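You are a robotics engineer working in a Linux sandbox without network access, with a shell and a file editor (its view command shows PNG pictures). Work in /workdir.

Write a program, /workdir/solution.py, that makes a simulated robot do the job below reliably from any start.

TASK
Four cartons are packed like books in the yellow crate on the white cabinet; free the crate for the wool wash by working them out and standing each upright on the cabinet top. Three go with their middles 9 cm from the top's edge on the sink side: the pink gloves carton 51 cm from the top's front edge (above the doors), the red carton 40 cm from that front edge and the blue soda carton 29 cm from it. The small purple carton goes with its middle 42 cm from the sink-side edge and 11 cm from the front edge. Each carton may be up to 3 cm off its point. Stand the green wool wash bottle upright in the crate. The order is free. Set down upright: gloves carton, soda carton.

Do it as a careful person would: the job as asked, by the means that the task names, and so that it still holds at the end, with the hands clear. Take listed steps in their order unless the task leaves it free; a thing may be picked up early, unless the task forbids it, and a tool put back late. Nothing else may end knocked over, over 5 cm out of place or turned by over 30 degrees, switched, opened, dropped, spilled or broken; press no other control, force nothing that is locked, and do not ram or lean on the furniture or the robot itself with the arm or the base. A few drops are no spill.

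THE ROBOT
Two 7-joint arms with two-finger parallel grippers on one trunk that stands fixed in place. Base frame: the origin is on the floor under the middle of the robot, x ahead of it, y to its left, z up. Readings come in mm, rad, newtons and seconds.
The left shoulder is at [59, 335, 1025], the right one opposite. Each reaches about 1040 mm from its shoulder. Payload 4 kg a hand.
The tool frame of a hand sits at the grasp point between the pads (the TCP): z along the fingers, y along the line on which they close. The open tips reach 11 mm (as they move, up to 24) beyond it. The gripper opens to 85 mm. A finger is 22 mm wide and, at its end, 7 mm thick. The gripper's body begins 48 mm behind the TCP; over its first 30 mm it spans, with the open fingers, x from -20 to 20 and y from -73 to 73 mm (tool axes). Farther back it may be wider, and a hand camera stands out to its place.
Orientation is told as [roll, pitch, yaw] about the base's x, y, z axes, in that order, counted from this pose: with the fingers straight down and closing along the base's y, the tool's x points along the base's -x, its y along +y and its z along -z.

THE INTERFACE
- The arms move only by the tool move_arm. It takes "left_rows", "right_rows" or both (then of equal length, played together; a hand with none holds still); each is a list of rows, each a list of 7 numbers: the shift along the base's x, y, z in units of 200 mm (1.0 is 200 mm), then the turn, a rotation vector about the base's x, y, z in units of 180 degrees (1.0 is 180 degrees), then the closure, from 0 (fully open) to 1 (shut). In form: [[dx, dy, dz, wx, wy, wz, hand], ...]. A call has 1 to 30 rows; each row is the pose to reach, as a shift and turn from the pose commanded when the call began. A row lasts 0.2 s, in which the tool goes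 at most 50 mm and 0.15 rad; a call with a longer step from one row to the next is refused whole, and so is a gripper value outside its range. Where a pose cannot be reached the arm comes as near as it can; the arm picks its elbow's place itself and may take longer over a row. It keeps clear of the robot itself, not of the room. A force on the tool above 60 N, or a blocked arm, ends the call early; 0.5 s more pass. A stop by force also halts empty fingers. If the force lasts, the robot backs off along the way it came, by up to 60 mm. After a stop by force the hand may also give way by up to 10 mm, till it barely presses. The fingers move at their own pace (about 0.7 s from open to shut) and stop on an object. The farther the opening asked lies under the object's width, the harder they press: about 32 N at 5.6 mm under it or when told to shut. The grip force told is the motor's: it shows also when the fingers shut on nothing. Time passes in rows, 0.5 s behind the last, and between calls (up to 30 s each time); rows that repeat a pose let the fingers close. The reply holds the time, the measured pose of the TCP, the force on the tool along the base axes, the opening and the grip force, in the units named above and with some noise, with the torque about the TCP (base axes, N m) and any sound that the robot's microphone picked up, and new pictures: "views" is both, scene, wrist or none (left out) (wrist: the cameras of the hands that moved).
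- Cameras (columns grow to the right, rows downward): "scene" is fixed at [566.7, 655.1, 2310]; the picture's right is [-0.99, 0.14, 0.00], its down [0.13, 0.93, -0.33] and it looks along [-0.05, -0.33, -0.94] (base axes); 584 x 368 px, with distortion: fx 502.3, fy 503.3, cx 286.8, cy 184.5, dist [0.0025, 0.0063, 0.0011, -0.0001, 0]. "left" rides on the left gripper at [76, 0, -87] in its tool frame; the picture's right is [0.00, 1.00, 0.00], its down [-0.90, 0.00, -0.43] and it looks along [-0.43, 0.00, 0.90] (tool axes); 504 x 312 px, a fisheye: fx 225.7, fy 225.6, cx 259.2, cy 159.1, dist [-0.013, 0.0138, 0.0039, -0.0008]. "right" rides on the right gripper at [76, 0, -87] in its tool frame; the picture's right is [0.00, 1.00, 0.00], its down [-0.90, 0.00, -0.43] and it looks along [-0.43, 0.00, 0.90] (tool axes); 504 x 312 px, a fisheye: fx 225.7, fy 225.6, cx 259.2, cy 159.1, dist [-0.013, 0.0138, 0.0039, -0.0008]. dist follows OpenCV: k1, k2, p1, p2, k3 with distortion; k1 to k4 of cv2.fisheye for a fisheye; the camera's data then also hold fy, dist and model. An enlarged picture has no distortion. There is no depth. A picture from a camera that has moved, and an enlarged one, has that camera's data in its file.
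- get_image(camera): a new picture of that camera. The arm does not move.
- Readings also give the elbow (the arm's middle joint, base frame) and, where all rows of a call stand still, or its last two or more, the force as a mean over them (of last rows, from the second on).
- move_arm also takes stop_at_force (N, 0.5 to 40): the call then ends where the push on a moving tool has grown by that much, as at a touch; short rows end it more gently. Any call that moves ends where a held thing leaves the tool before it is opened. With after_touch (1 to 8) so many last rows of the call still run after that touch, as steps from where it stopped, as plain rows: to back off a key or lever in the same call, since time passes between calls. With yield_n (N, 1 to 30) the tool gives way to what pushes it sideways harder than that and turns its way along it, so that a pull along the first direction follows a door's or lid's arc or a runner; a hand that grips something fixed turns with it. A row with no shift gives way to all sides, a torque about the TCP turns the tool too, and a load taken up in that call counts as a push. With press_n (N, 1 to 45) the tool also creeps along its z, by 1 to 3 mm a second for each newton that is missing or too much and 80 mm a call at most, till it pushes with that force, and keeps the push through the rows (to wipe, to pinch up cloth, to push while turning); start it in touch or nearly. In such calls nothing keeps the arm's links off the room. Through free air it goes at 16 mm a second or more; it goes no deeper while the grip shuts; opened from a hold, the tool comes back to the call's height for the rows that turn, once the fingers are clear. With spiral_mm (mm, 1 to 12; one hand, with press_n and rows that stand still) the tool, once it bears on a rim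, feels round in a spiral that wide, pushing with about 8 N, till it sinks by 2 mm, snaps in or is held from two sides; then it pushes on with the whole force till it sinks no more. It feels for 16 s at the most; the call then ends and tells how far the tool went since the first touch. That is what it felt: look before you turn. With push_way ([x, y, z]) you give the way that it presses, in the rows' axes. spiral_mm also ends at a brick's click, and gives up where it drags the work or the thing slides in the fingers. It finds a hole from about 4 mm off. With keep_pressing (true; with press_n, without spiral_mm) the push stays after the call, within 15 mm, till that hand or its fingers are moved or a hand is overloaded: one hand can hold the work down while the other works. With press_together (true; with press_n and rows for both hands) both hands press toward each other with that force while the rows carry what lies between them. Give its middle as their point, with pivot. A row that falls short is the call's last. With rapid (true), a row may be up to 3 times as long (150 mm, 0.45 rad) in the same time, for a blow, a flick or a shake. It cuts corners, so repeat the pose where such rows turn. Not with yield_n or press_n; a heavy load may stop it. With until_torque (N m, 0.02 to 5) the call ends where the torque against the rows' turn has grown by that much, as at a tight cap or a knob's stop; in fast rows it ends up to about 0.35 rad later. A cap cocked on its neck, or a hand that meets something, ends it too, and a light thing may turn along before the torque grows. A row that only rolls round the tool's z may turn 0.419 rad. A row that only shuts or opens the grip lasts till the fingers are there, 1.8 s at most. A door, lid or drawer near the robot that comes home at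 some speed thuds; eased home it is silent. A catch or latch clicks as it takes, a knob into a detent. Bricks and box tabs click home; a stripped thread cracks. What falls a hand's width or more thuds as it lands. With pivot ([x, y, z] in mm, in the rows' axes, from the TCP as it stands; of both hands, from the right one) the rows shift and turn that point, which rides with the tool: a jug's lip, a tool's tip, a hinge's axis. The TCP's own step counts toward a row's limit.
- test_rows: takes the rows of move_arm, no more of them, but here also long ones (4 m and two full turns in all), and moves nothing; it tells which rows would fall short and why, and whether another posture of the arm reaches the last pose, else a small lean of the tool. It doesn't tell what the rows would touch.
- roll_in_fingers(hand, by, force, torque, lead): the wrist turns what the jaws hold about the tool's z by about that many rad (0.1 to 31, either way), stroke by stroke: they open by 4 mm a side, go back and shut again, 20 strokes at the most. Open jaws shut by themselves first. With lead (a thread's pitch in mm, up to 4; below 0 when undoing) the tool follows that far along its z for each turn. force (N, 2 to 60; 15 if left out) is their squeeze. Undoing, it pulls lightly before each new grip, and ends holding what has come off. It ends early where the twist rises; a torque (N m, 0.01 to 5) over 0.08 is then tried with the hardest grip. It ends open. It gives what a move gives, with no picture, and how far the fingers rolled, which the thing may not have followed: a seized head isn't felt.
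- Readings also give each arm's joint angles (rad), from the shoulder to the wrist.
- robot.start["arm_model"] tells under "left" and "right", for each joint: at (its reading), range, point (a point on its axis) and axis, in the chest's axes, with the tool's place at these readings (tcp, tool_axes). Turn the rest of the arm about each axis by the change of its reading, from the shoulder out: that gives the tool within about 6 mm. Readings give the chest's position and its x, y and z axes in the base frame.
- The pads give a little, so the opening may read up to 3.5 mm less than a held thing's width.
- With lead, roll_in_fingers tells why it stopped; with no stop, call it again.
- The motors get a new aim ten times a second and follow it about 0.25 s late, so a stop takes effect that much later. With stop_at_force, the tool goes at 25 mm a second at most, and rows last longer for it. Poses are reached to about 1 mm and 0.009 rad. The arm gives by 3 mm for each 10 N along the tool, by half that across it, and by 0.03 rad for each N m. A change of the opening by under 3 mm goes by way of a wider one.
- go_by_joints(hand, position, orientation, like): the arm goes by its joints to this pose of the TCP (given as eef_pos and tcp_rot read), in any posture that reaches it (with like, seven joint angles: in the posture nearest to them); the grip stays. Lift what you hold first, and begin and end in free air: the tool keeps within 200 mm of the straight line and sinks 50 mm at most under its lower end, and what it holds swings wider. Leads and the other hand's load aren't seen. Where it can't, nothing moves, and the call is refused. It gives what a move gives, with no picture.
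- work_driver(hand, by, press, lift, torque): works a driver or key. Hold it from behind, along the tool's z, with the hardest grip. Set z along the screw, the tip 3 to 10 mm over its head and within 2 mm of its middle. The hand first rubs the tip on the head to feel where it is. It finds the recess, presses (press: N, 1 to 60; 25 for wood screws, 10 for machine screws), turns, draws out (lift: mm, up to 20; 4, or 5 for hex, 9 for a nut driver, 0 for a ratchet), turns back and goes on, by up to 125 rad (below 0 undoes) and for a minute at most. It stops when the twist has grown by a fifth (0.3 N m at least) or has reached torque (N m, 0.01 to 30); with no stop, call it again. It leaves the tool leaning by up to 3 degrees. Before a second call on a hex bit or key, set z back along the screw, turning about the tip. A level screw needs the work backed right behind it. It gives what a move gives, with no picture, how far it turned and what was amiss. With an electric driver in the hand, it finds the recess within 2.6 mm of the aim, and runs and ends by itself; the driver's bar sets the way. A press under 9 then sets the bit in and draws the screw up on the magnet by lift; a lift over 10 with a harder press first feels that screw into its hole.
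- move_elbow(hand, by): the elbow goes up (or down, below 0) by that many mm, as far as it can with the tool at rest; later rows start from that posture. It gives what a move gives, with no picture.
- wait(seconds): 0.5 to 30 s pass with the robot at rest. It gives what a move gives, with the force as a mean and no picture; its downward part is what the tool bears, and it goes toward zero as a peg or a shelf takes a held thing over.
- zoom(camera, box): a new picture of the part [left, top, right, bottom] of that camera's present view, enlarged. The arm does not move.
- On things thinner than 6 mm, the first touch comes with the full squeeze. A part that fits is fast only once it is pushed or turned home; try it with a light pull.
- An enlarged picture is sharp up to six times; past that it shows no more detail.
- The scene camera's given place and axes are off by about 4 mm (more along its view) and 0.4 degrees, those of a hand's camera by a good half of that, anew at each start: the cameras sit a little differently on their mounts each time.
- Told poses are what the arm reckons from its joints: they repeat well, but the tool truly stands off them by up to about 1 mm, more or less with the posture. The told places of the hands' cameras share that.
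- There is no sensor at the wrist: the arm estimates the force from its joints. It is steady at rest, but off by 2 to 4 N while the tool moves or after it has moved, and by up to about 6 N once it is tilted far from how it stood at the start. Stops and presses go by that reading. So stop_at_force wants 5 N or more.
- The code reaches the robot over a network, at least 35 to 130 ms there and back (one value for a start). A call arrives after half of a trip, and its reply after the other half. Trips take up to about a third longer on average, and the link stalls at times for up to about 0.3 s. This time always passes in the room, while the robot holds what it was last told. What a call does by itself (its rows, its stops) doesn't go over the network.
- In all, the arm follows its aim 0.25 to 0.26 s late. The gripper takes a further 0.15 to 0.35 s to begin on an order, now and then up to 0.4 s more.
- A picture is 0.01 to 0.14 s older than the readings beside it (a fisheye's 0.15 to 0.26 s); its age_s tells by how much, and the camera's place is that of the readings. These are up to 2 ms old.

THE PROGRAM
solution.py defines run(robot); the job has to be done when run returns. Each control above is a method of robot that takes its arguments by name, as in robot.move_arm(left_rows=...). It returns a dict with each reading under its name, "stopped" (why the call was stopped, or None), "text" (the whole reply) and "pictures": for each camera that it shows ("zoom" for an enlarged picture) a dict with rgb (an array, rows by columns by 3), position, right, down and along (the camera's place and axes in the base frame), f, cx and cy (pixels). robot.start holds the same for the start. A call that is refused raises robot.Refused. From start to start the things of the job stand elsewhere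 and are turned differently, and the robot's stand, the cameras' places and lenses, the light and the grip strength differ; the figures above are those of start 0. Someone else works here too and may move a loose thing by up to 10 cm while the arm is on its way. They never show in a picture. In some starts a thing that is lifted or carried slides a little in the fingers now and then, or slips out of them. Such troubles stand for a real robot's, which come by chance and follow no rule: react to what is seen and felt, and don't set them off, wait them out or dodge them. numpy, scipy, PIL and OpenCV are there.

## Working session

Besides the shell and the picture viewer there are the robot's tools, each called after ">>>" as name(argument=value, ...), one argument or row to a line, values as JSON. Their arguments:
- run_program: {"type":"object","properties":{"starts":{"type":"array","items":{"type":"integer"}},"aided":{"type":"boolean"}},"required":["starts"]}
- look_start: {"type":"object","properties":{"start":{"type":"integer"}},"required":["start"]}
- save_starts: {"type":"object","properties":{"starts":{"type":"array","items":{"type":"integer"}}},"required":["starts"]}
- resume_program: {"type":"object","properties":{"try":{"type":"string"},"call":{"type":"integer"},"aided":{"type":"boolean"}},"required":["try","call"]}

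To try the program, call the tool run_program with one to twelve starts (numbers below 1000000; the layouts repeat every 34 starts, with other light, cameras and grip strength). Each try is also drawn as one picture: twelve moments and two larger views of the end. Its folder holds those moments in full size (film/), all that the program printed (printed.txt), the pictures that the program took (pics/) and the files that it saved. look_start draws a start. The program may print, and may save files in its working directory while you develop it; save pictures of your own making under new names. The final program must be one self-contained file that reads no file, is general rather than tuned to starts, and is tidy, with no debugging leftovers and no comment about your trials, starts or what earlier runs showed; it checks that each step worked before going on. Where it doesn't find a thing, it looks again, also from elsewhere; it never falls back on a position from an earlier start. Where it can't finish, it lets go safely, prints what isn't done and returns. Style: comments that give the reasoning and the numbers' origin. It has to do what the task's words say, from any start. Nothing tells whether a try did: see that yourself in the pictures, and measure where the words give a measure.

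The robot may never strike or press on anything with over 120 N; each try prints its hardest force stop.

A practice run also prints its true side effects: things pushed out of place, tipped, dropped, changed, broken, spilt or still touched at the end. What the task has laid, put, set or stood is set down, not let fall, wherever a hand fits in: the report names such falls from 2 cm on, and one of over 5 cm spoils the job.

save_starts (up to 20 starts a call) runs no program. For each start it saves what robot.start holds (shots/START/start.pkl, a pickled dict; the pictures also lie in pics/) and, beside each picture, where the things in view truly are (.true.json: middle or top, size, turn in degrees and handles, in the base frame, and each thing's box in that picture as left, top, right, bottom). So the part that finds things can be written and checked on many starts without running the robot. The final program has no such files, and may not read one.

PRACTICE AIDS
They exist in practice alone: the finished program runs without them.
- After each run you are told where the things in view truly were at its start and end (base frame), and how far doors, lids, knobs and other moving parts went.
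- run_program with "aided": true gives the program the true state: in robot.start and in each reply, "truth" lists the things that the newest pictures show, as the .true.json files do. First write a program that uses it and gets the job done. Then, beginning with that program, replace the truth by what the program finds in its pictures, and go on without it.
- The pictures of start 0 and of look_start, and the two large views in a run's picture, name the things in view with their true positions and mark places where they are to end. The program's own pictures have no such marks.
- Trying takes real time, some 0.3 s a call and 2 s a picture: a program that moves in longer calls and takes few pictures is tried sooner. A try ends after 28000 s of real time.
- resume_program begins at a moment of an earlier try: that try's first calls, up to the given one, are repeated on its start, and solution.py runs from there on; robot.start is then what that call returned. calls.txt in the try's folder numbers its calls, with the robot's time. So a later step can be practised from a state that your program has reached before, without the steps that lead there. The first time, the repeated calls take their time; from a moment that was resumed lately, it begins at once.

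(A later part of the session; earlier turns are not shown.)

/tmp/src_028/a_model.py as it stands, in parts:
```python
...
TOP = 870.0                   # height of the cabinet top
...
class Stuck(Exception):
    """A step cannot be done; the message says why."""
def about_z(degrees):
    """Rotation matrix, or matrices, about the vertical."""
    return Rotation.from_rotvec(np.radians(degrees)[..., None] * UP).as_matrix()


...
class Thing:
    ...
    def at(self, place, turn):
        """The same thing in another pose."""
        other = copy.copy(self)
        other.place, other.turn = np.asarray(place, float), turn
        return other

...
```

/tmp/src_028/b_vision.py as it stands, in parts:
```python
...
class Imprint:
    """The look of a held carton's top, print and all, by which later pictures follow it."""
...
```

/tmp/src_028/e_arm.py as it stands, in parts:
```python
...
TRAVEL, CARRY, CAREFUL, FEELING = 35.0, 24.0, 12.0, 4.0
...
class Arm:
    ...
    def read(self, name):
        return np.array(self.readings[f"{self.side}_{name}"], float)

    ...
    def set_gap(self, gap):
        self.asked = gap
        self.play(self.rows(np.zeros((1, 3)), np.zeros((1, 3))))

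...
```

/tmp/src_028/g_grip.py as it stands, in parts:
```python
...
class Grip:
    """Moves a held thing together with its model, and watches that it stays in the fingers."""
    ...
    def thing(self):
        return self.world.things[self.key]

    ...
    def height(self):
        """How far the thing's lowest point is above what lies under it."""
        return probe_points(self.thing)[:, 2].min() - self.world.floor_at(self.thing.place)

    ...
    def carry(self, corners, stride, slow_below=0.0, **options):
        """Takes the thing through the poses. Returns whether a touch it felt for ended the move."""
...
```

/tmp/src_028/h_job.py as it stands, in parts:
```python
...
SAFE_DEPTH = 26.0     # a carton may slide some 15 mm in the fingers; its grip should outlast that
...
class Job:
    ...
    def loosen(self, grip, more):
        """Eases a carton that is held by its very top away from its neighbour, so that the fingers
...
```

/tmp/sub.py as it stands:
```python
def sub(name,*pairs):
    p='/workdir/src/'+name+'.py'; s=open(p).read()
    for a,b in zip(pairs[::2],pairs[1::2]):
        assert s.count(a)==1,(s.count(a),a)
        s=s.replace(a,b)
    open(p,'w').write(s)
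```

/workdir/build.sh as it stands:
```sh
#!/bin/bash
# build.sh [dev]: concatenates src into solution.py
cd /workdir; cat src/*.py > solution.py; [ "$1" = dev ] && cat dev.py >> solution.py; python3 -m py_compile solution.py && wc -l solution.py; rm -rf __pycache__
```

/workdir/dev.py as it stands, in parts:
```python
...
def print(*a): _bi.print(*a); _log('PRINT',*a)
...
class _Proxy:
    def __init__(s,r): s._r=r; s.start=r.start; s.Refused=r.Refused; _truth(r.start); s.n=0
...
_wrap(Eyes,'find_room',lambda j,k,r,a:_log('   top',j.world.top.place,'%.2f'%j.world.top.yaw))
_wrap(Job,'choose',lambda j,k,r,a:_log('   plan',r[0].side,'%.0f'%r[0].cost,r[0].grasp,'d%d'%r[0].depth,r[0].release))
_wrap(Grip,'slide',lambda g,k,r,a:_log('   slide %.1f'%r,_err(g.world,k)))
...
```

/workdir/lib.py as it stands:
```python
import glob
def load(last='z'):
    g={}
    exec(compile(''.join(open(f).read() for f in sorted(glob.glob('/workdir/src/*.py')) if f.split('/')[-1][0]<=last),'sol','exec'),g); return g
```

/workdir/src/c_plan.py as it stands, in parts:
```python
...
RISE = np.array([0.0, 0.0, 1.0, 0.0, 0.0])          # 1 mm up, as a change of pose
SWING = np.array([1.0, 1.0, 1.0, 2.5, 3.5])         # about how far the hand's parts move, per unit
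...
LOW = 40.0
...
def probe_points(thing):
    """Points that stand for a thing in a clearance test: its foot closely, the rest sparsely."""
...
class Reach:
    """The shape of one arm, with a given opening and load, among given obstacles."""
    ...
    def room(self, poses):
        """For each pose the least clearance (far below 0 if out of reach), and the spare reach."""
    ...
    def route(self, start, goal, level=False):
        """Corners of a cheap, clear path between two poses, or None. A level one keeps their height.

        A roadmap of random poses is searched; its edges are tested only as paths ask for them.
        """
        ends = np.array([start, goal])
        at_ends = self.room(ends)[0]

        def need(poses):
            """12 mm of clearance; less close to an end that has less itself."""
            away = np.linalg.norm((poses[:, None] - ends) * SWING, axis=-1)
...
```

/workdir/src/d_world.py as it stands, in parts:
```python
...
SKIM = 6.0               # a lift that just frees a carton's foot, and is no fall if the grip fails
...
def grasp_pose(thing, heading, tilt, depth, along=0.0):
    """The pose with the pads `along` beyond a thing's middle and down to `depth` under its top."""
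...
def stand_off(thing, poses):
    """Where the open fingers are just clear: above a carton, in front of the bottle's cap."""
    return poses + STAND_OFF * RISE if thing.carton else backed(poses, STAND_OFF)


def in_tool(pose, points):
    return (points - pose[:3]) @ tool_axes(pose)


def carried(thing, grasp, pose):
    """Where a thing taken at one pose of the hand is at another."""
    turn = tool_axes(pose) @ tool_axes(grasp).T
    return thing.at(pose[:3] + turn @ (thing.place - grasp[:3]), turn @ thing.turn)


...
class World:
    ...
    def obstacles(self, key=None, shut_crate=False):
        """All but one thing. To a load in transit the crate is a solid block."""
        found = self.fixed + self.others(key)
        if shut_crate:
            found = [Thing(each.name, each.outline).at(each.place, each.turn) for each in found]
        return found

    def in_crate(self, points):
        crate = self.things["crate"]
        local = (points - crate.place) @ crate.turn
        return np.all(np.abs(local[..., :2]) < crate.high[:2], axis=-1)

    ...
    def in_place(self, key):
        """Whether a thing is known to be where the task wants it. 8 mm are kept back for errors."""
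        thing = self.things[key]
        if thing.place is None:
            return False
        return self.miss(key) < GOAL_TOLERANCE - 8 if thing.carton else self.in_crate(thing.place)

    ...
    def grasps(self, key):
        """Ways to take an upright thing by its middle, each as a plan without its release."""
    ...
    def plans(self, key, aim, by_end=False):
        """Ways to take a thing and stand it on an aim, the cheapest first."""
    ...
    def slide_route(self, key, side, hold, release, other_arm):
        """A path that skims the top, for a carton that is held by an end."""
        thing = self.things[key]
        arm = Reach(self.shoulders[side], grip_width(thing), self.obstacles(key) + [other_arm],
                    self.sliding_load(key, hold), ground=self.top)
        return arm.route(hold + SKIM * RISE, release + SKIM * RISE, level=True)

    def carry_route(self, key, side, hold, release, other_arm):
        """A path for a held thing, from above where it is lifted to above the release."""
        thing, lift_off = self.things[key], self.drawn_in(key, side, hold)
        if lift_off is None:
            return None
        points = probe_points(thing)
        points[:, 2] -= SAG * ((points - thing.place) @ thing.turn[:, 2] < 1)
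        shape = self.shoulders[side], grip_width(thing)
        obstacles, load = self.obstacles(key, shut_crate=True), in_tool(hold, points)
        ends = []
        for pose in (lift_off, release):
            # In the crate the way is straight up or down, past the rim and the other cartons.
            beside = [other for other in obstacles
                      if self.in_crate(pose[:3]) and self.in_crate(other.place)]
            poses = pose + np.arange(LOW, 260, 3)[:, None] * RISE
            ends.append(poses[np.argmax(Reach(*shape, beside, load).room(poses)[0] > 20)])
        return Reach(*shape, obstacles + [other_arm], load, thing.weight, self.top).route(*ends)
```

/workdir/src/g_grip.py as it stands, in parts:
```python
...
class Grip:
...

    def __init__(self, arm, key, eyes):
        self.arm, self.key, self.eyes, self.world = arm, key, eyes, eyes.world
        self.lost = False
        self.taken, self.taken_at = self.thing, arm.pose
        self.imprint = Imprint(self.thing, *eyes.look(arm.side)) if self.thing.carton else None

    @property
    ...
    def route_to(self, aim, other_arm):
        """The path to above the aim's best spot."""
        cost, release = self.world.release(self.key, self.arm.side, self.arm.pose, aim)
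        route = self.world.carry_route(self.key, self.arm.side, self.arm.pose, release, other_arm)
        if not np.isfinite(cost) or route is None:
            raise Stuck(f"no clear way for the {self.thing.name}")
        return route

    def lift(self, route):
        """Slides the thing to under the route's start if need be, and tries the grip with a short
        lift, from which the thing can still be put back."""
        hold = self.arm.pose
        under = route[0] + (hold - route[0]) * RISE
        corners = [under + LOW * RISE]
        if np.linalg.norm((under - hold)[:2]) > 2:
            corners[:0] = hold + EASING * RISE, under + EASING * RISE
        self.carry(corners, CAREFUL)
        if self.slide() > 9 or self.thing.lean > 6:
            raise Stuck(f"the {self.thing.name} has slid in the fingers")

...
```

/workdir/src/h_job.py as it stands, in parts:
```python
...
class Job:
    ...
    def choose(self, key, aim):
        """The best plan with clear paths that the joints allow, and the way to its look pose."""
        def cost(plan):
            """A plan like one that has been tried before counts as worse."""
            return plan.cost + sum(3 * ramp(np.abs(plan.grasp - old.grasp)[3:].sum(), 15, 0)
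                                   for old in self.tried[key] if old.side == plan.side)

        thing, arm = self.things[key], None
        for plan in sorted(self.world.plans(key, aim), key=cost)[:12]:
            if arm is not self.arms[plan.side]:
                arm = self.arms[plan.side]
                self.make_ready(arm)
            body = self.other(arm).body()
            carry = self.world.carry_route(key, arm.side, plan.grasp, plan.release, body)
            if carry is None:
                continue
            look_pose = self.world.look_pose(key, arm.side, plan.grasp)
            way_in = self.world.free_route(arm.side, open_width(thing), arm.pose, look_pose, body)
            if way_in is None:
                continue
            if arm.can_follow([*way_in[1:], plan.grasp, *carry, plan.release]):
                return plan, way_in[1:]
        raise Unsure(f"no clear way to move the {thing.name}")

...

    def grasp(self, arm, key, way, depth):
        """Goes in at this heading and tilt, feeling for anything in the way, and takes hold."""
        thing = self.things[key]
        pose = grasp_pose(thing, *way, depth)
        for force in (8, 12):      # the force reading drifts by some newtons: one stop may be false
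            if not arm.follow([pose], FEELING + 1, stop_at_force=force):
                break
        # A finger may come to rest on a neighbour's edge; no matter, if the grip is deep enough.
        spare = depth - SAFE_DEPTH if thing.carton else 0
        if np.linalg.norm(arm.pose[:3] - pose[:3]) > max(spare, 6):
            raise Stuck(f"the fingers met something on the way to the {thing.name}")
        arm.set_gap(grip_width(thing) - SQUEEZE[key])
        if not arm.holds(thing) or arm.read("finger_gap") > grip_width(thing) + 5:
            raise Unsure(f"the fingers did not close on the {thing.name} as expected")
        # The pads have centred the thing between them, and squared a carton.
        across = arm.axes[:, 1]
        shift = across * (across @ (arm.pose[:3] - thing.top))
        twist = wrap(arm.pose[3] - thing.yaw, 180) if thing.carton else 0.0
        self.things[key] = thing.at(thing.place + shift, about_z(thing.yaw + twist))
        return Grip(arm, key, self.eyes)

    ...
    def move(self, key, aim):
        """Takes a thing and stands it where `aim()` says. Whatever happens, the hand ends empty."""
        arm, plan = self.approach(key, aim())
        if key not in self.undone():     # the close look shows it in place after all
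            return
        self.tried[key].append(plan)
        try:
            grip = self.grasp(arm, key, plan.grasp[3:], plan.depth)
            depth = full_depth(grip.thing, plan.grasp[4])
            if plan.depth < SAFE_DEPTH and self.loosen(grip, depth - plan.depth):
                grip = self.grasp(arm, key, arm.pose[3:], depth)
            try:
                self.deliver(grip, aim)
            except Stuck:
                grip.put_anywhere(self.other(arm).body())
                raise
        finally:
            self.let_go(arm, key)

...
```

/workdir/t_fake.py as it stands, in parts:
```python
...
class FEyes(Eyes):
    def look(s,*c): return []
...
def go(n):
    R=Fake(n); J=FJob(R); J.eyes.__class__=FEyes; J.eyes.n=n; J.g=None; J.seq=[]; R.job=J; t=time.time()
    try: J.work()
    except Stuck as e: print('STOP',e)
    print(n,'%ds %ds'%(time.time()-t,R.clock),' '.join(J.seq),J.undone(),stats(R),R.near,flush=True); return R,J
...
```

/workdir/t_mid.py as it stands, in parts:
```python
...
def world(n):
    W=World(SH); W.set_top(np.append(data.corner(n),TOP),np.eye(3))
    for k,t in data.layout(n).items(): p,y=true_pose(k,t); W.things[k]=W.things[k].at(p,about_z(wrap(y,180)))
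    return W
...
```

```bash
cd /workdir; cat > /tmp/p3.py <<'EOF'
exec(open('/tmp/sub.py').read())
sub('c_plan',
'''        """Corners of a cheap, clear path between two poses, or None. A level one keeps their height.
''','''        """Corners of a cheap, clear path between two poses, at their height if `level`; or None.
''')
sub('d_world',
'''    def carry_route(self, key, side, hold, release, other_arm):
        """A path for a held thing, from above where it is lifted to above the release."""
''','''    def carry_route(self, key, side, hold, release, other_arm, by_end=False):
        """A path for a held thing, from above where it is lifted to above the release."""
        if by_end:
            return self.slide_route(key, side, hold, release, other_arm)
''')
sub('g_grip',
'''    def __init__(self, arm, key, eyes):
        self.arm, self.key, self.eyes, self.world = arm, key, eyes, eyes.world
        self.lost = False
        self.taken, self.taken_at = self.thing, arm.pose
        self.imprint = Imprint(self.thing, *eyes.look(arm.side)) if self.thing.carton else None
''','''    def __init__(self, arm, key, eyes, by_end):
        self.arm, self.key, self.eyes, self.world = arm, key, eyes, eyes.world
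        self.by_end, self.lost = by_end, False
        self.taken, self.taken_at = self.thing, arm.pose
        # A carton that is held by an end stays on the top, so it can't sink in the fingers.
        hanging = self.thing.carton and not by_end
        self.imprint = Imprint(self.thing, *eyes.look(arm.side)) if hanging else None
''',
'''        cost, release = self.world.release(self.key, self.arm.side, self.arm.pose, aim)
        route = self.world.carry_route(self.key, self.arm.side, self.arm.pose, release, other_arm)
''','''        held = self.key, self.arm.side, self.arm.pose
        cost, release = self.world.release(*held, aim)
        route = self.world.carry_route(*held, release, other_arm, self.by_end)
''',
'''        corners = [under + LOW * RISE]
''','''        corners = [under + (SKIM if self.by_end else LOW) * RISE]
''')
sub('h_job',
'''        for plan in sorted(self.world.plans(key, aim), key=cost)[:12]:
''','''        plans = (plan for by_end in (False, True)      # a grip at the middle, if any will do
                 for plan in sorted(self.world.plans(key, aim, by_end), key=cost)[:12])
        for plan in plans:
''',
'''self.world.carry_route(key, arm.side, plan.grasp, plan.release, body)
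''','''self.world.carry_route(key, arm.side, plan.grasp, plan.release, body,
                                           by_end=plan.along != 0)
''',
'''                thing = self.things[key]
                arm.go([stand_off(thing, grasp_pose(thing, *plan.grasp[3:], plan.depth))], CARRY)
''','''                grasp = grasp_pose(self.things[key], *plan.grasp[3:], plan.depth, plan.along)
                arm.go([stand_off(self.things[key], grasp)], CARRY)
''',
'def grasp(self, arm, key, way, depth):','def grasp(self, arm, key, way, depth, along=0.0):',
'pose = grasp_pose(thing, *way, depth)','pose = grasp_pose(thing, *way, depth, along)',
'return Grip(arm, key, self.eyes)','return Grip(arm, key, self.eyes, by_end=along != 0)',
'grip = self.grasp(arm, key, plan.grasp[3:], plan.depth)','grip = self.grasp(arm, key, plan.grasp[3:], plan.depth, plan.along)',
'''            if plan.depth < SAFE_DEPTH and self.loosen(grip, depth - plan.depth):
''','''            if plan.depth < SAFE_DEPTH and not plan.along and self.loosen(grip, depth - plan.depth):
''')
EOF
python /tmp/p3.py; awk 'length>100{print FILENAME": "FNR}' src/*.py; diff -r /tmp/src_028 src
cat > exp/tight.py <<'EOF'

# practice only: lets the red carton go (as a slip would) at a point of its low route from which no middle grip is possible
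_haul=Grip.haul; _X={}
def _tight(self,route):
    if self.key!='red' or _X or len(route)<2: return _haul(self,route)
    _X['n']=1; W=self.world; hold=self.arm.pose; route=np.array(route); rng=np.random.default_rng(int(hold[0]*100))
    d=np.append(0,np.cumsum(np.linalg.norm(np.diff(route,axis=0)*SWING,axis=1))); S=np.arange(0,d[-1],12); pick=[]
    for s in S:
        for _ in range(3):
            pose=np.array([np.interp(s,d,c) for c in route.T]); pose[[0,1,3]]+=rng.normal(0,[6,6,5]); t=carried(self.thing,hold,pose)
            if t.place[2]-TOP>50 or W.in_crate(t.place): continue
            if Reach(self.arm.shoulder,46,W.obstacles('red'),in_tool(hold,probe_points(self.thing))).room(pose[None])[0][0]<5: continue
            V=copy.copy(W); V.things=dict(W.things); V.things['red']=t.at(np.append(t.place[:2],TOP),about_z(t.yaw))
            if V.miss('red')>32 and not V.grasps('red'): pick.append((s,pose,V.miss('red'))); break
    if not pick: print('no tight point on this route'); return _haul(self,route)
    s,pose,miss=pick[0] if rng.random()<0.6 else pick[rng.integers(len(pick))]
    _haul(self,np.vstack([route[d<s],pose]))
    self.carry([pose-8*RISE],CAREFUL); self.arm.set_gap(47); self.lost=True
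    print('let go on purpose %d mm from its point'%miss)
    raise Stuck('practice release')
Grip.haul=_tight
EOF
sed -i "s/'d%d'%r\[0\].depth,/'d%d a%d'%(r[0].depth,r[0].along),/" dev.py
(OMP_NUM_THREADS=1 python t_fake.py "range(0,34,4)" > /tmp/f1.txt &) ; OMP_NUM_THREADS=1 python t_fake.py "range(1,34,4)"; sleep 20; cat /tmp/f1.txt
```

```text
diff -r /tmp/src_028/c_plan.py src/c_plan.py
121,122c121,122
<     def route(self, start, goal):
<         """Corners of a cheap, clear path between two poses, or None.
---
>     def route(self, start, goal, level=False):
>         """Corners of a cheap, clear path between two poses, at their height if `level`; or None.
132c132,133
<             return np.minimum(12, (at_ends - 2 + 0.1 * away).min(axis=1))
---
>             barred = level & (np.abs(poses[:, 2] - goal[2]) > abs(start[2] - goal[2]) + 1)
>             return np.where(barred, np.inf, np.minimum(12, (at_ends - 2 + 0.1 * away).min(axis=1)))
diff -r /tmp/src_028/d_world.py src/d_world.py
9a10
> SKIM = 6.0               # a lift that just frees a carton's foot, and is no fall if the grip fails
13c14
< Plan = namedtuple("Plan", "cost side grasp depth release")
---
> Plan = namedtuple("Plan", "cost side grasp depth along release")
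32,33c33,34
< def grasp_pose(thing, heading, tilt, depth):
<     """The pose with the pads at the thing's middle, their lowest corner `depth` under its top."""
---
> def grasp_pose(thing, heading, tilt, depth, along=0.0):
>     """The pose with the pads `along` beyond a thing's middle and down to `depth` under its top."""
38c39
<     x, y, z = thing.top - (tip - 14) * sin * about_z(heading)[:, 0]
---
>     x, y, z = thing.top + (along - (tip - 14) * sin) * about_z(heading)[:, 0]
177c178
<         """Ways to take an upright thing: cost, side, pose and depth of each."""
---
>         """Ways to take an upright thing by its middle, each as a plan without its release."""
202c203,223
<                                   poses[index] + rise * RISE, depth - rise))
---
>                                   poses[index] + rise * RISE, depth - rise, 0.0))
>         return found
> 
>     def end_grasps(self, key):
>         """Ways to take a carton on the top nearer to an end, for when a taller thing stands too
>         close to its middle. Lifted like this it would swing in the fingers, so it is only slid."""
>         thing, found = self.things[key], []
>         if not thing.carton or key in self.packed():
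>             return found
>         ways = np.array([(tilt, share * full_depth(thing, tilt), sixths * thing.size[0] / 6)
>                          for tilt in range(0, 50, 5) for share in (0.5, 0.75, 1)
>                          for sixths in (-2, -1, 1, 2)])
>         for side, shoulder in self.shoulders.items():
>             bearing = self.bearing(side, thing.place)
>             poses = np.array([grasp_pose(thing, bearing, *way) for way in ways])
>             arm = Reach(shoulder, open_width(thing), self.obstacles(key))
>             column = np.linspace(poses, stand_off(thing, poses), 4)
>             costs = (tightness(*np.min([*map(arm.room, column)], axis=0))
>                      - 0.5 * ways[:, 1] + 0.15 * np.abs(ways[:, 2]))
>             found += [(costs[index], side, poses[index], *ways[index, 1:])
>                       for index in np.flatnonzero(np.isfinite(costs))]
230c251
<     def plans(self, key, aim):
---
>     def plans(self, key, aim, by_end=False):
233c254
<         for cost, side, grasp, depth in self.grasps(key):
---
>         for cost, side, grasp, depth, along in (self.end_grasps if by_end else self.grasps)(key):
236c257
<                 found.append(Plan(cost + more, side, grasp, depth, release))
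---
>                 found.append(Plan(cost + more, side, grasp, depth, along, release))
248c269
<             _, side, grasp, _, release = plans[0]
---
>             _, side, grasp, *_, release = plans[0]
285,287c306,307
<     def drawn_in(self, key, side, hold):
<         """Where the arm is strong enough to lift a held thing: the pose itself, or else the best
<         one to which it can slide the thing along the top. None if there is no such pose."""
---
>     def sliding_load(self, key, hold):
>         """A held thing as points in tool axes, its foot raised so that the top is no obstacle."""
291c311,317
<         shape = self.shoulders[side], grip_width(thing), self.obstacles(key), in_tool(hold, points)
---
>         return in_tool(hold, points)
> 
>     def drawn_in(self, key, side, hold):
>         """Where the arm is strong enough to lift a held thing: the pose itself, or else the best
>         one to which it can slide the thing along the top. None if there is no such pose."""
>         thing, load = self.things[key], self.sliding_load(key, hold)
>         shape = self.shoulders[side], grip_width(thing), self.obstacles(key), load
306c332,339
<     def carry_route(self, key, side, hold, release, other_arm):
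---
>     def slide_route(self, key, side, hold, release, other_arm):
>         """A path that skims the top, for a carton that is held by an end."""
>         thing = self.things[key]
>         arm = Reach(self.shoulders[side], grip_width(thing), self.obstacles(key) + [other_arm],
>                     self.sliding_load(key, hold), ground=self.top)
>         return arm.route(hold + SKIM * RISE, release + SKIM * RISE, level=True)
> 
>     def carry_route(self, key, side, hold, release, other_arm, by_end=False):
307a341,342
>         if by_end:
>             return self.slide_route(key, side, hold, release, other_arm)
diff -r /tmp/src_028/g_grip.py src/g_grip.py
6c6
<     def __init__(self, arm, key, eyes):
---
>     def __init__(self, arm, key, eyes, by_end):
8c8
<         self.lost = False
---
>         self.by_end, self.lost = by_end, False
10c10,12
<         self.imprint = Imprint(self.thing, *eyes.look(arm.side)) if self.thing.carton else None
---
>         # A carton that is held by an end stays on the top, so it can't sink in the fingers.
>         hanging = self.thing.carton and not by_end
>         self.imprint = Imprint(self.thing, *eyes.look(arm.side)) if hanging else None
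55,56c57,59
<         cost, release = self.world.release(self.key, self.arm.side, self.arm.pose, aim)
<         route = self.world.carry_route(self.key, self.arm.side, self.arm.pose, release, other_arm)
---
>         held = self.key, self.arm.side, self.arm.pose
>         cost, release = self.world.release(*held, aim)
>         route = self.world.carry_route(*held, release, other_arm, self.by_end)
66c69
<         corners = [under + LOW * RISE]
---
>         corners = [under + (SKIM if self.by_end else LOW) * RISE]
diff -r /tmp/src_028/h_job.py src/h_job.py
122c122,124
<         for plan in sorted(self.world.plans(key, aim), key=cost)[:12]:
---
>         plans = (plan for by_end in (False, True)      # a grip at the middle, if any will do
>                  for plan in sorted(self.world.plans(key, aim, by_end), key=cost)[:12])
>         for plan in plans:
127c129,130
<             carry = self.world.carry_route(key, arm.side, plan.grasp, plan.release, body)
---
>             carry = self.world.carry_route(key, arm.side, plan.grasp, plan.release, body,
>                                            by_end=plan.along != 0)
155,156c158,159
<                 thing = self.things[key]
<                 arm.go([stand_off(thing, grasp_pose(thing, *plan.grasp[3:], plan.depth))], CARRY)
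---
>                 grasp = grasp_pose(self.things[key], *plan.grasp[3:], plan.depth, plan.along)
>                 arm.go([stand_off(self.things[key], grasp)], CARRY)
162c165
<     def grasp(self, arm, key, way, depth):
---
>     def grasp(self, arm, key, way, depth, along=0.0):
165c168
<         pose = grasp_pose(thing, *way, depth)
---
>         pose = grasp_pose(thing, *way, depth, along)
181c184
<         return Grip(arm, key, self.eyes)
---
>         return Grip(arm, key, self.eyes, by_end=along != 0)
235c238
<             grip = self.grasp(arm, key, plan.grasp[3:], plan.depth)
---
>             grip = self.grasp(arm, key, plan.grasp[3:], plan.depth, plan.along)
237c240
<             if plan.depth < SAFE_DEPTH and self.loosen(grip, depth - plan.depth):
---
>             if plan.depth < SAFE_DEPTH and not plan.along and self.loosen(grip, depth - plan.depth):
1 27s 191s pinR bluRR redR purL botR [] l q1.0 [-1.  0.] r q1.8 [-9. 13.] (103, 'wall bo', 'r', 'pinR')
5 23s 192s pinR bluRR redR purL botR [] l q1.0 [-3.  0.] r q2.4 [-15.  25.] (104, 'wool wa', 'r', 'pinR')
9 24s 187s pinR bluRR redR purR botR [] l q0.4 [2. 2.] r q1.9 [-9.  8.] (102, 'ammonia', 'r', 'purR')
13 24s 185s pinR bluRR redR purR botR [] l q0.9 [-5. -5.] r q1.8 [-7. 15.] (102, 'wool wa', 'r', 'pinR')
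17 26s 191s pinR bluRR redR purR botR [] l q0.5 [-0. -0.] r q2.4 [-20.  36.] (103, 'ammonia', 'r', 'botR')
21 26s 198s pinR bluRR redR purR botL [] l q1.8 [-21.   1.] r q1.5 [-2. 30.] (33, 'ammonia', 'l', 'botL')
25 26s 187s pinR bluRR redR purR botR [] l q0.6 [-4. -4.] r q1.8 [-7. 14.] (103, 'shelf', 'r', 'redR')
29 26s 193s pinR bluRR redR purR botR [] l q0.5 [0. 0.] r q1.8 [-3. 36.] (102, 'ammonia', 'r', 'botR')
33 28s 193s pinR bluRR redR purR botR [] l q0.7 [-12. -12.] r q1.7 [-3. 12.] (62, 'wall bo', 'r', 'redR')
0 28s 198s pinR bluRR redR purL botR [] l q1.0 [-1.  7.] r q2.0 [-13.  29.] (87, 'wall bo', 'r', 'pinR')
4 26s 192s pinR bluRR redR purR botR [] l q0.5 [6. 6.] r q3.1 [-25.  36.] (90, 'wall bo', 'r', 'pinR')
8 26s 185s pinR bluRR redR purR botR [] l q0.7 [-7. -7.] r q2.5 [-19.  13.] (102, 'tap', 'r', 'redR')
12 26s 187s pinR bluRR redR purR botR [] l q0.7 [-6. -6.] r q1.8 [-13.   9.] (102, 'ammonia', 'r', 'pinR')
16 25s 194s pinR bluRR redR purR botR [] l q0.9 [-5. -5.] r q3.0 [-32.  33.] (102, 'ammonia', 'r', 'botR')
20 25s 189s pinR bluRR redR purR botR [] l q0.9 [-5. -5.] r q3.1 [-28.  16.] (102, 'ammonia', 'r', 'purR')
24 26s 190s pinR bluRR redR purR botR [] l q0.9 [-5. -5.] r q2.4 [-27.  14.] (90, 'shelf', 'r', 'redR')
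28 24s 189s pinR bluRR redR purL botL [] l q1.8 [-8.  0.] r q1.6 [-3. 10.] (102, 'ammonia', 'l', 'botL')
32 29s 199s pinL bluLL redL purL botL [] l q1.3 [-23.   4.] r q1.1 [-21. -21.] (42, 'wall bo', 'l', 'botL')
```

```bash
cd /workdir; ./build.sh dev; cat exp/tight.py >> solution.py; python -m py_compile solution.py; rm -rf __pycache__
```

```text
1754 solution.py
```

>>> run_program(
  starts=[49,61,67,44,50,64,37,53],
  aided=true,
)

```text
start 49: the program ran to its end; ended at 278 s after 176 calls; force stops 0; side effects: none; picture: runs/033_start49/film.png
truly, at the start (base frame, mm): gloves box middle [468.0, -141.0, 964.0], turned 0.0 degrees; white cabinet top top [670.0, 100.0, 870.0], turned -90.0 degrees; colour catcher box middle [468.0, -97.0, 949.0], turned 0.0 degrees; washing soda box middle [493.0, -37.0, 959.0], turned 0.0 degrees; moth sachet box middle [468.0, -185.0, 944.0], turned 0.0 degrees; wool wash bottle middle [933.0, 18.0, 993.0], turned 20.0 degrees; ammonia bottle cap middle [660.0, 5.0, 1179.0], turned -49.0 degrees; ammonia bottle middle [660.0, 5.0, 1028.0], turned -49.0 degrees; bleach jug middle [736.0, 103.0, 1053.0], turned -35.0 degrees; can crate middle [468.0, -130.0, 915.0], turned -90.0 degrees; bleach jug cap middle [735.0, 104.0, 1227.0], turned -35.0 degrees
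truly, at the end (base frame, mm): gloves box middle [873.0, -210.0, 960.0], turned 9.0 degrees; white cabinet top top [670.0, 100.0, 870.0], turned -90.0 degrees; colour catcher box middle [763.0, -217.0, 945.0], turned 70.0 degrees; washing soda box middle [655.0, -210.0, 955.0], turned 63.0 degrees; moth sachet box middle [475.0, 121.0, 940.0], turned 49.0 degrees; wool wash bottle middle [472.0, -123.0, 997.0], turned -4.0 degrees; can crate top [468.0, -127.0, 874.0], turned -90.0 degrees; wool wash bottle cap middle [477.0, -123.0, 1132.0], turned -4.0 degrees
truly, parts that move: hot tap turns from 0 (shut) to 120 (open) degrees: 0 at the start, 0 to 0 on the way, 0 at the end; gas cock turns from 90 (shut) to 0 (open) degrees: -0 at the start, -0 to -0 on the way, -0 at the end; washer wall switch turns from -7 (shut) to 7 (open) degrees: 7 at the start, 7 to 7 on the way, 7 at the end; cold tap turns from 0 (shut) to 120 (open) degrees: 0 at the start, 0 to 0 on the way, 0 at the end
let go on purpose 32 mm from its point
Trouble: practice release.
Done: the cartons stand at their points and the wool wash in the crate.

start 61: the program ran to its end; ended at 315 s after 195 calls; force stops 0; side effects: none; picture: runs/033_start61/film.png
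truly, at the start (base frame, mm): gloves box middle [440.0, -47.0, 964.0], turned 0.0 degrees; white cabinet top top [620.0, 150.0, 870.0], turned -90.0 degrees; colour catcher box middle [440.0, -3.0, 949.0], turned 0.0 degrees; washing soda box middle [440.0, 49.0, 959.0], turned 0.0 degrees; moth sachet box middle [440.0, -91.0, 944.0], turned 0.0 degrees; wool wash bottle middle [854.0, -66.0, 993.0], turned 24.0 degrees; ammonia bottle cap middle [632.0, 99.0, 1179.0], turned -49.0 degrees; ammonia bottle middle [632.0, 99.0, 1028.0], turned -49.0 degrees; can crate middle [440.0, -36.0, 915.0], turned -90.0 degrees; bleach jug middle [708.0, 197.0, 1053.0], turned -35.0 degrees; bleach jug cap middle [707.0, 198.0, 1227.0], turned -35.0 degrees
truly, at the end (base frame, mm): gloves box middle [828.0, -166.0, 960.0], turned 23.0 degrees; white cabinet top top [620.0, 150.0, 870.0], turned -90.0 degrees; colour catcher box middle [718.0, -158.0, 945.0], turned 55.0 degrees; washing soda box middle [610.0, -161.0, 955.0], turned 67.0 degrees; moth sachet box middle [429.0, 171.0, 940.0], turned 44.0 degrees; wool wash bottle middle [439.0, -36.0, 997.0], turned 12.0 degrees; bleach jug cap middle [707.0, 198.0, 1227.0], turned -35.0 degrees; ammonia bottle cap middle [632.0, 99.0, 1179.0], turned -49.0 degrees
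truly, parts that move: hot tap turns from 0 (shut) to 120 (open) degrees: 0 at the start, 0 to 0 on the way, 0 at the end; gas cock turns from 90 (shut) to 0 (open) degrees: -0 at the start, -0 to -0 on the way, -0 at the end; cold tap turns from 0 (shut) to 120 (open) degrees: 0 at the start, 0 to 0 on the way, 0 at the end; washer wall switch turns from -7 (shut) to 7 (open) degrees: 7 at the start, 7 to 7 on the way, 7 at the end
let go on purpose 65 mm from its point
Trouble: practice release.
Done: the cartons stand at their points and the wool wash in the crate.

start 67: the program ran to its end; ended at 278 s after 177 calls; force stops 0; side effects: none; picture: runs/033_start67/film.png
truly, at the start (base frame, mm): gloves box middle [440.0, -152.0, 964.0], turned 0.0 degrees; white cabinet top top [620.0, 50.0, 870.0], turned -90.0 degrees; colour catcher box middle [440.0, -108.0, 949.0], turned 0.0 degrees; washing soda box middle [440.0, -56.0, 959.0], turned 0.0 degrees; moth sachet box middle [440.0, -196.0, 944.0], turned 0.0 degrees; wool wash bottle middle [896.0, 2.0, 993.0], turned 88.0 degrees; ammonia bottle cap middle [632.0, -6.0, 1179.0], turned -49.0 degrees; ammonia bottle middle [632.0, -6.0, 1028.0], turned -49.0 degrees; bleach jug middle [708.0, 92.0, 1053.0], turned -35.0 degrees; can crate middle [440.0, -141.0, 915.0], turned -90.0 degrees; wool wash bottle cap middle [896.0, 7.0, 1128.0], turned 88.0 degrees
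truly, at the end (base frame, mm): gloves box middle [827.0, -259.0, 960.0], turned 6.0 degrees; white cabinet top top [620.0, 50.0, 870.0], turned -90.0 degrees; colour catcher box middle [716.0, -265.0, 945.0], turned 57.0 degrees; washing soda box middle [607.0, -257.0, 955.0], turned 68.0 degrees; moth sachet box middle [427.0, 72.0, 940.0], turned 48.0 degrees; wool wash bottle middle [440.0, -143.0, 997.0], turned 58.0 degrees
truly, parts that move: hot tap turns from 0 (shut) to 120 (open) degrees: 0 at the start, 0 to 0 on the way, 0 at the end; gas cock turns from 90 (shut) to 0 (open) degrees: -0 at the start, -0 to -0 on the way, -0 at the end; washer wall switch turns from -7 (shut) to 7 (open) degrees: 7 at the start, 7 to 7 on the way, 7 at the end
let go on purpose 46 mm from its point
Trouble: practice release.
Done: the cartons stand at their points and the wool wash in the crate.

start 44: the program ran to its end; ended at 164 s after 105 calls; force stops 0; side effects: none; picture: runs/033_start44/film.png
truly, at the start (base frame, mm): gloves box middle [540.0, 3.0, 964.0], turned 0.0 degrees; white cabinet top top [720.0, 200.0, 870.0], turned -90.0 degrees; colour catcher box middle [540.0, 47.0, 949.0], turned 0.0 degrees; washing soda box middle [573.0, 108.0, 959.0], turned 0.0 degrees; moth sachet box middle [540.0, -41.0, 944.0], turned 0.0 degrees; wool wash bottle middle [949.0, 93.0, 993.0], turned 4.0 degrees; can crate middle [540.0, 14.0, 915.0], turned -90.0 degrees; ammonia bottle cap middle [732.0, 149.0, 1179.0], turned -49.0 degrees; ammonia bottle middle [732.0, 149.0, 1028.0], turned -49.0 degrees; bleach jug cap middle [807.0, 248.0, 1227.0], turned -35.0 degrees; bleach jug middle [808.0, 247.0, 1053.0], turned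 -35.0 degrees
truly, at the end (base frame, mm): gloves box middle [927.0, -109.0, 960.0], turned 14.0 degrees; white cabinet top top [720.0, 200.0, 870.0], turned -90.0 degrees; colour catcher box middle [829.0, -18.0, 945.0], turned 72.0 degrees; washing soda box middle [708.0, -111.0, 955.0], turned 70.0 degrees; moth sachet box middle [540.0, -41.0, 944.0], turned 0.0 degrees; wool wash bottle middle [949.0, 93.0, 993.0], turned 4.0 degrees; can crate top [540.0, 14.0, 874.0], turned -90.0 degrees; wool wash bottle cap middle [954.0, 93.0, 1128.0], turned 4.0 degrees; ammonia bottle cap middle [732.0, 149.0, 1179.0], turned -49.0 degrees; ammonia bottle middle [732.0, 149.0, 1028.0], turned -49.0 degrees; bleach jug middle [808.0, 247.0, 1053.0], turned -35.0 degrees; bleach jug cap middle [807.0, 248.0, 1227.0], turned -35.0 degrees; can crate middle [540.0, 14.0, 915.0], turned -90.0 degrees; striped rag middle [952.0, 34.0, 1455.0], its own corners [[949.0, 150.0, 1468.0], [953.0, -68.0, 1475.0], [961.0, -77.0, 1446.0], [984.0, 138.0, 1446.0]], 24% lying open; gas cock middle [996.0, -334.0, 1294.0], turned to -0.0 degrees (shut 90.0, open 0.0); hot tap middle [959.0, -395.0, 1020.0], turned to 0.0 degrees (shut 0.0, open 120.0)
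truly, parts that move: hot tap turns from 0 (shut) to 120 (open) degrees: 0 at the start, 0 to 0 on the way, 0 at the end; gas cock turns from 90 (shut) to 0 (open) degrees: -0 at the start, -0 to -0 on the way, -0 at the end; washer wall switch turns from -7 (shut) to 7 (open) degrees: 7 at the start, 7 to 7 on the way, 7 at the end; cold tap turns from 0 (shut) to 120 (open) degrees: 0 at the start, 0 to 0 on the way, 0 at the end
let go on purpose 86 mm from its point
Trouble: the right arm did not get to where it was sent.
Trouble: no clear way to move the red carton.
Stopped: no clear way for the right arm.
Not done: red carton, purple carton, wool wash bottle.

start 50: the program ran to its end; ended at 267 s after 175 calls; force stops 0; side effects: none; picture: runs/033_start50/film.png
truly, at the start (base frame, mm): gloves box middle [452.0, -91.0, 964.0], turned 0.0 degrees; white cabinet top top [670.0, 150.0, 870.0], turned -90.0 degrees; colour catcher box middle [452.0, -47.0, 949.0], turned 0.0 degrees; washing soda box middle [452.0, 5.0, 959.0], turned 0.0 degrees; moth sachet box middle [452.0, -135.0, 944.0], turned 0.0 degrees; wool wash bottle middle [910.0, 95.0, 993.0], turned 126.0 degrees; ammonia bottle cap middle [644.0, 55.0, 1179.0], turned -49.0 degrees; ammonia bottle middle [644.0, 55.0, 1028.0], turned -49.0 degrees; can crate middle [452.0, -80.0, 915.0], turned -90.0 degrees; bleach jug middle [720.0, 153.0, 1053.0], turned -35.0 degrees; bleach jug cap middle [719.0, 154.0, 1227.0], turned -35.0 degrees
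truly, at the end (base frame, mm): gloves box middle [879.0, -158.0, 960.0], turned 12.0 degrees; colour catcher box middle [771.0, -168.0, 945.0], turned 64.0 degrees; washing soda box middle [659.0, -159.0, 955.0], turned 66.0 degrees; moth sachet box middle [478.0, 170.0, 940.0], turned 50.0 degrees; wool wash bottle middle [459.0, -88.0, 997.0], turned 80.0 degrees; wool wash bottle cap middle [460.0, -84.0, 1132.0], turned 80.0 degrees
truly, parts that move: hot tap turns from 0 (shut) to 120 (open) degrees: 0 at the start, 0 to 0 on the way, 0 at the end; gas cock turns from 90 (shut) to 0 (open) degrees: -0 at the start, -0 to -0 on the way, -0 at the end; washer wall switch turns from -7 (shut) to 7 (open) degrees: 7 at the start, 7 to 7 on the way, 7 at the end; cold tap turns from 0 (shut) to 120 (open) degrees: 0 at the start, 0 to 0 on the way, 0 at the end
let go on purpose 62 mm from its point
Trouble: practice release.
Done: the cartons stand at their points and the wool wash in the crate.

start 64: the program ran to its end; ended at 358 s after 220 calls; force stops 0; side effects: none; picture: runs/033_start64/film.png
truly, at the start (base frame, mm): gloves box middle [440.0, -5.0, 964.0], turned 0.0 degrees; white cabinet top top [620.0, 150.0, 870.0], turned -90.0 degrees; colour catcher box middle [440.0, 39.0, 949.0], turned 0.0 degrees; washing soda box middle [399.0, 104.0, 959.0], turned 0.0 degrees; moth sachet box middle [440.0, -49.0, 944.0], turned 0.0 degrees; wool wash bottle middle [832.0, -62.0, 993.0], turned 157.0 degrees; can crate middle [439.0, 6.0, 915.0], turned -90.0 degrees; ammonia bottle cap middle [632.0, 141.0, 1179.0], turned -49.0 degrees; ammonia bottle middle [632.0, 141.0, 1028.0], turned -49.0 degrees; bleach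 jug cap middle [707.0, 240.0, 1227.0], turned -35.0 degrees; bleach jug middle [708.0, 239.0, 1053.0], turned -35.0 degrees
truly, at the end (base frame, mm): gloves box middle [826.0, -166.0, 960.0], turned 13.0 degrees; white cabinet top top [620.0, 150.0, 870.0], turned -90.0 degrees; colour catcher box middle [707.0, -156.0, 945.0], turned 55.0 degrees; washing soda box middle [604.0, -158.0, 955.0], turned 68.0 degrees; moth sachet box middle [423.0, 178.0, 940.0], turned -4.0 degrees; wool wash bottle middle [440.0, 10.0, 997.0], turned 176.0 degrees; can crate top [439.0, 6.0, 874.0], turned -90.0 degrees; ammonia bottle cap middle [632.0, 141.0, 1179.0], turned -49.0 degrees; bleach jug cap middle [707.0, 240.0, 1227.0], turned -35.0 degrees; wool wash bottle cap middle [435.0, 11.0, 1132.0], turned 176.0 degrees
truly, parts that move: hot tap turns from 0 (shut) to 120 (open) degrees: 0 at the start, 0 to 0 on the way, 0 at the end; gas cock turns from 90 (shut) to 0 (open) degrees: -0 at the start, -0 to -0 on the way, -0 at the end; washer wall switch turns from -7 (shut) to 7 (open) degrees: 7 at the start, 7 to 7 on the way, 7 at the end; cold tap turns from 0 (shut) to 120 (open) degrees: 0 at the start, 0 to 0 on the way, 0 at the end
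Trouble: the pink gloves carton slipped out of the fingers.
let go on purpose 51 mm from its point
Trouble: practice release.
Done: the cartons stand at their points and the wool wash in the crate.

start 37: the program ran to its end; ended at 301 s after 196 calls; force stops 0; side effects: none; picture: runs/033_start37/film.png
truly, at the start (base frame, mm): gloves box middle [440.0, -64.0, 964.0], turned 0.0 degrees; white cabinet top top [620.0, 150.0, 870.0], turned -90.0 degrees; colour catcher box middle [440.0, -20.0, 949.0], turned 0.0 degrees; washing soda box middle [440.0, 32.0, 959.0], turned 0.0 degrees; moth sachet box middle [440.0, -108.0, 944.0], turned 0.0 degrees; wool wash bottle middle [823.0, -58.0, 993.0], turned 123.0 degrees; ammonia bottle cap middle [632.0, 82.0, 1179.0], turned -49.0 degrees; ammonia bottle middle [632.0, 82.0, 1028.0], turned -49.0 degrees; can crate middle [440.0, -53.0, 915.0], turned -90.0 degrees; bleach jug cap middle [707.0, 181.0, 1227.0], turned -35.0 degrees; bleach jug middle [708.0, 180.0, 1053.0], turned -35.0 degrees; wool wash bottle cap middle [821.0, -54.0, 1128.0], turned 123.0 degrees
truly, at the end (base frame, mm): gloves box middle [830.0, -167.0, 960.0], turned 23.0 degrees; white cabinet top top [620.0, 150.0, 870.0], turned -90.0 degrees; colour catcher box middle [713.0, -158.0, 945.0], turned 55.0 degrees; washing soda box middle [610.0, -158.0, 955.0], turned 68.0 degrees; moth sachet box middle [429.0, 172.0, 940.0], turned 54.0 degrees; wool wash bottle middle [444.0, -51.0, 997.0], turned 110.0 degrees; bleach jug cap middle [707.0, 181.0, 1227.0], turned -35.0 degrees; ammonia bottle cap middle [632.0, 82.0, 1179.0], turned -49.0 degrees; wool wash bottle cap middle [442.0, -47.0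, 1132.0], turned 110.0 degrees
truly, parts that move: hot tap turns from 0 (shut) to 120 (open) degrees: 0 at the start, 0 to 0 on the way, 0 at the end; gas cock turns from 90 (shut) to 0 (open) degrees: -0 at the start, -0 to -0 on the way, -0 at the end; cold tap turns from 0 (shut) to 120 (open) degrees: 0 at the start, 0 to 0 on the way, 0 at the end; washer wall switch turns from -7 (shut) to 7 (open) degrees: 7 at the start, 7 to 7 on the way, 7 at the end
let go on purpose 49 mm from its point
Trouble: practice release.
Done: the cartons stand at their points and the wool wash in the crate.

start 53: the program ran to its end; ended at 261 s after 158 calls; force stops 0; side effects: none; picture: runs/033_start53/film.png
truly, at the start (base frame, mm): gloves box middle [440.0, 43.0, 964.0], turned 0.0 degrees; white cabinet top top [620.0, 200.0, 870.0], turned -90.0 degrees; colour catcher box middle [440.0, 87.0, 949.0], turned 0.0 degrees; washing soda box middle [440.0, 139.0, 959.0], turned 0.0 degrees; moth sachet box middle [440.0, -1.0, 944.0], turned 0.0 degrees; wool wash bottle middle [858.0, 90.0, 993.0], turned 180.0 degrees; ammonia bottle cap middle [632.0, 189.0, 1179.0], turned -49.0 degrees; can crate middle [440.0, 54.0, 915.0], turned -90.0 degrees; ammonia bottle middle [632.0, 189.0, 1028.0], turned -49.0 degrees; bleach jug cap middle [707.0, 288.0, 1227.0], turned -35.0 degrees; bleach jug middle [708.0, 287.0, 1053.0], turned -35.0 degrees
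truly, at the end (base frame, mm): gloves box middle [832.0, -108.0, 960.0], turned 16.0 degrees; white cabinet top top [620.0, 200.0, 870.0], turned -90.0 degrees; colour catcher box middle [729.0, -105.0, 945.0], turned 59.0 degrees; washing soda box middle [609.0, -105.0, 955.0], turned -69.0 degrees; moth sachet box middle [427.0, 231.0, 940.0], turned -7.0 degrees; wool wash bottle middle [441.0, 55.0, 997.0], turned 163.0 degrees; can crate top [440.0, 56.0, 874.0], turned -90.0 degrees; ammonia bottle cap middle [632.0, 189.0, 1179.0], turned -49.0 degrees; bleach jug cap middle [707.0, 288.0, 1227.0], turned -35.0 degrees; wool wash bottle cap middle [436.0, 56.0, 1132.0], turned 163.0 degrees
truly, parts that move: hot tap turns from 0 (shut) to 120 (open) degrees: 0 at the start, 0 to 0 on the way, 0 at the end; gas cock turns from 90 (shut) to 0 (open) degrees: -0 at the start, -0 to -0 on the way, -0 at the end; washer wall switch turns from -7 (shut) to 7 (open) degrees: 7 at the start, 7 to 7 on the way, 7 at the end; cold tap turns from 0 (shut) to 120 (open) degrees: 0 at the start, 0 to 0 on the way, 0 at the end
no tight point on this route
Done: the cartons stand at their points and the wool wash in the crate.
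```

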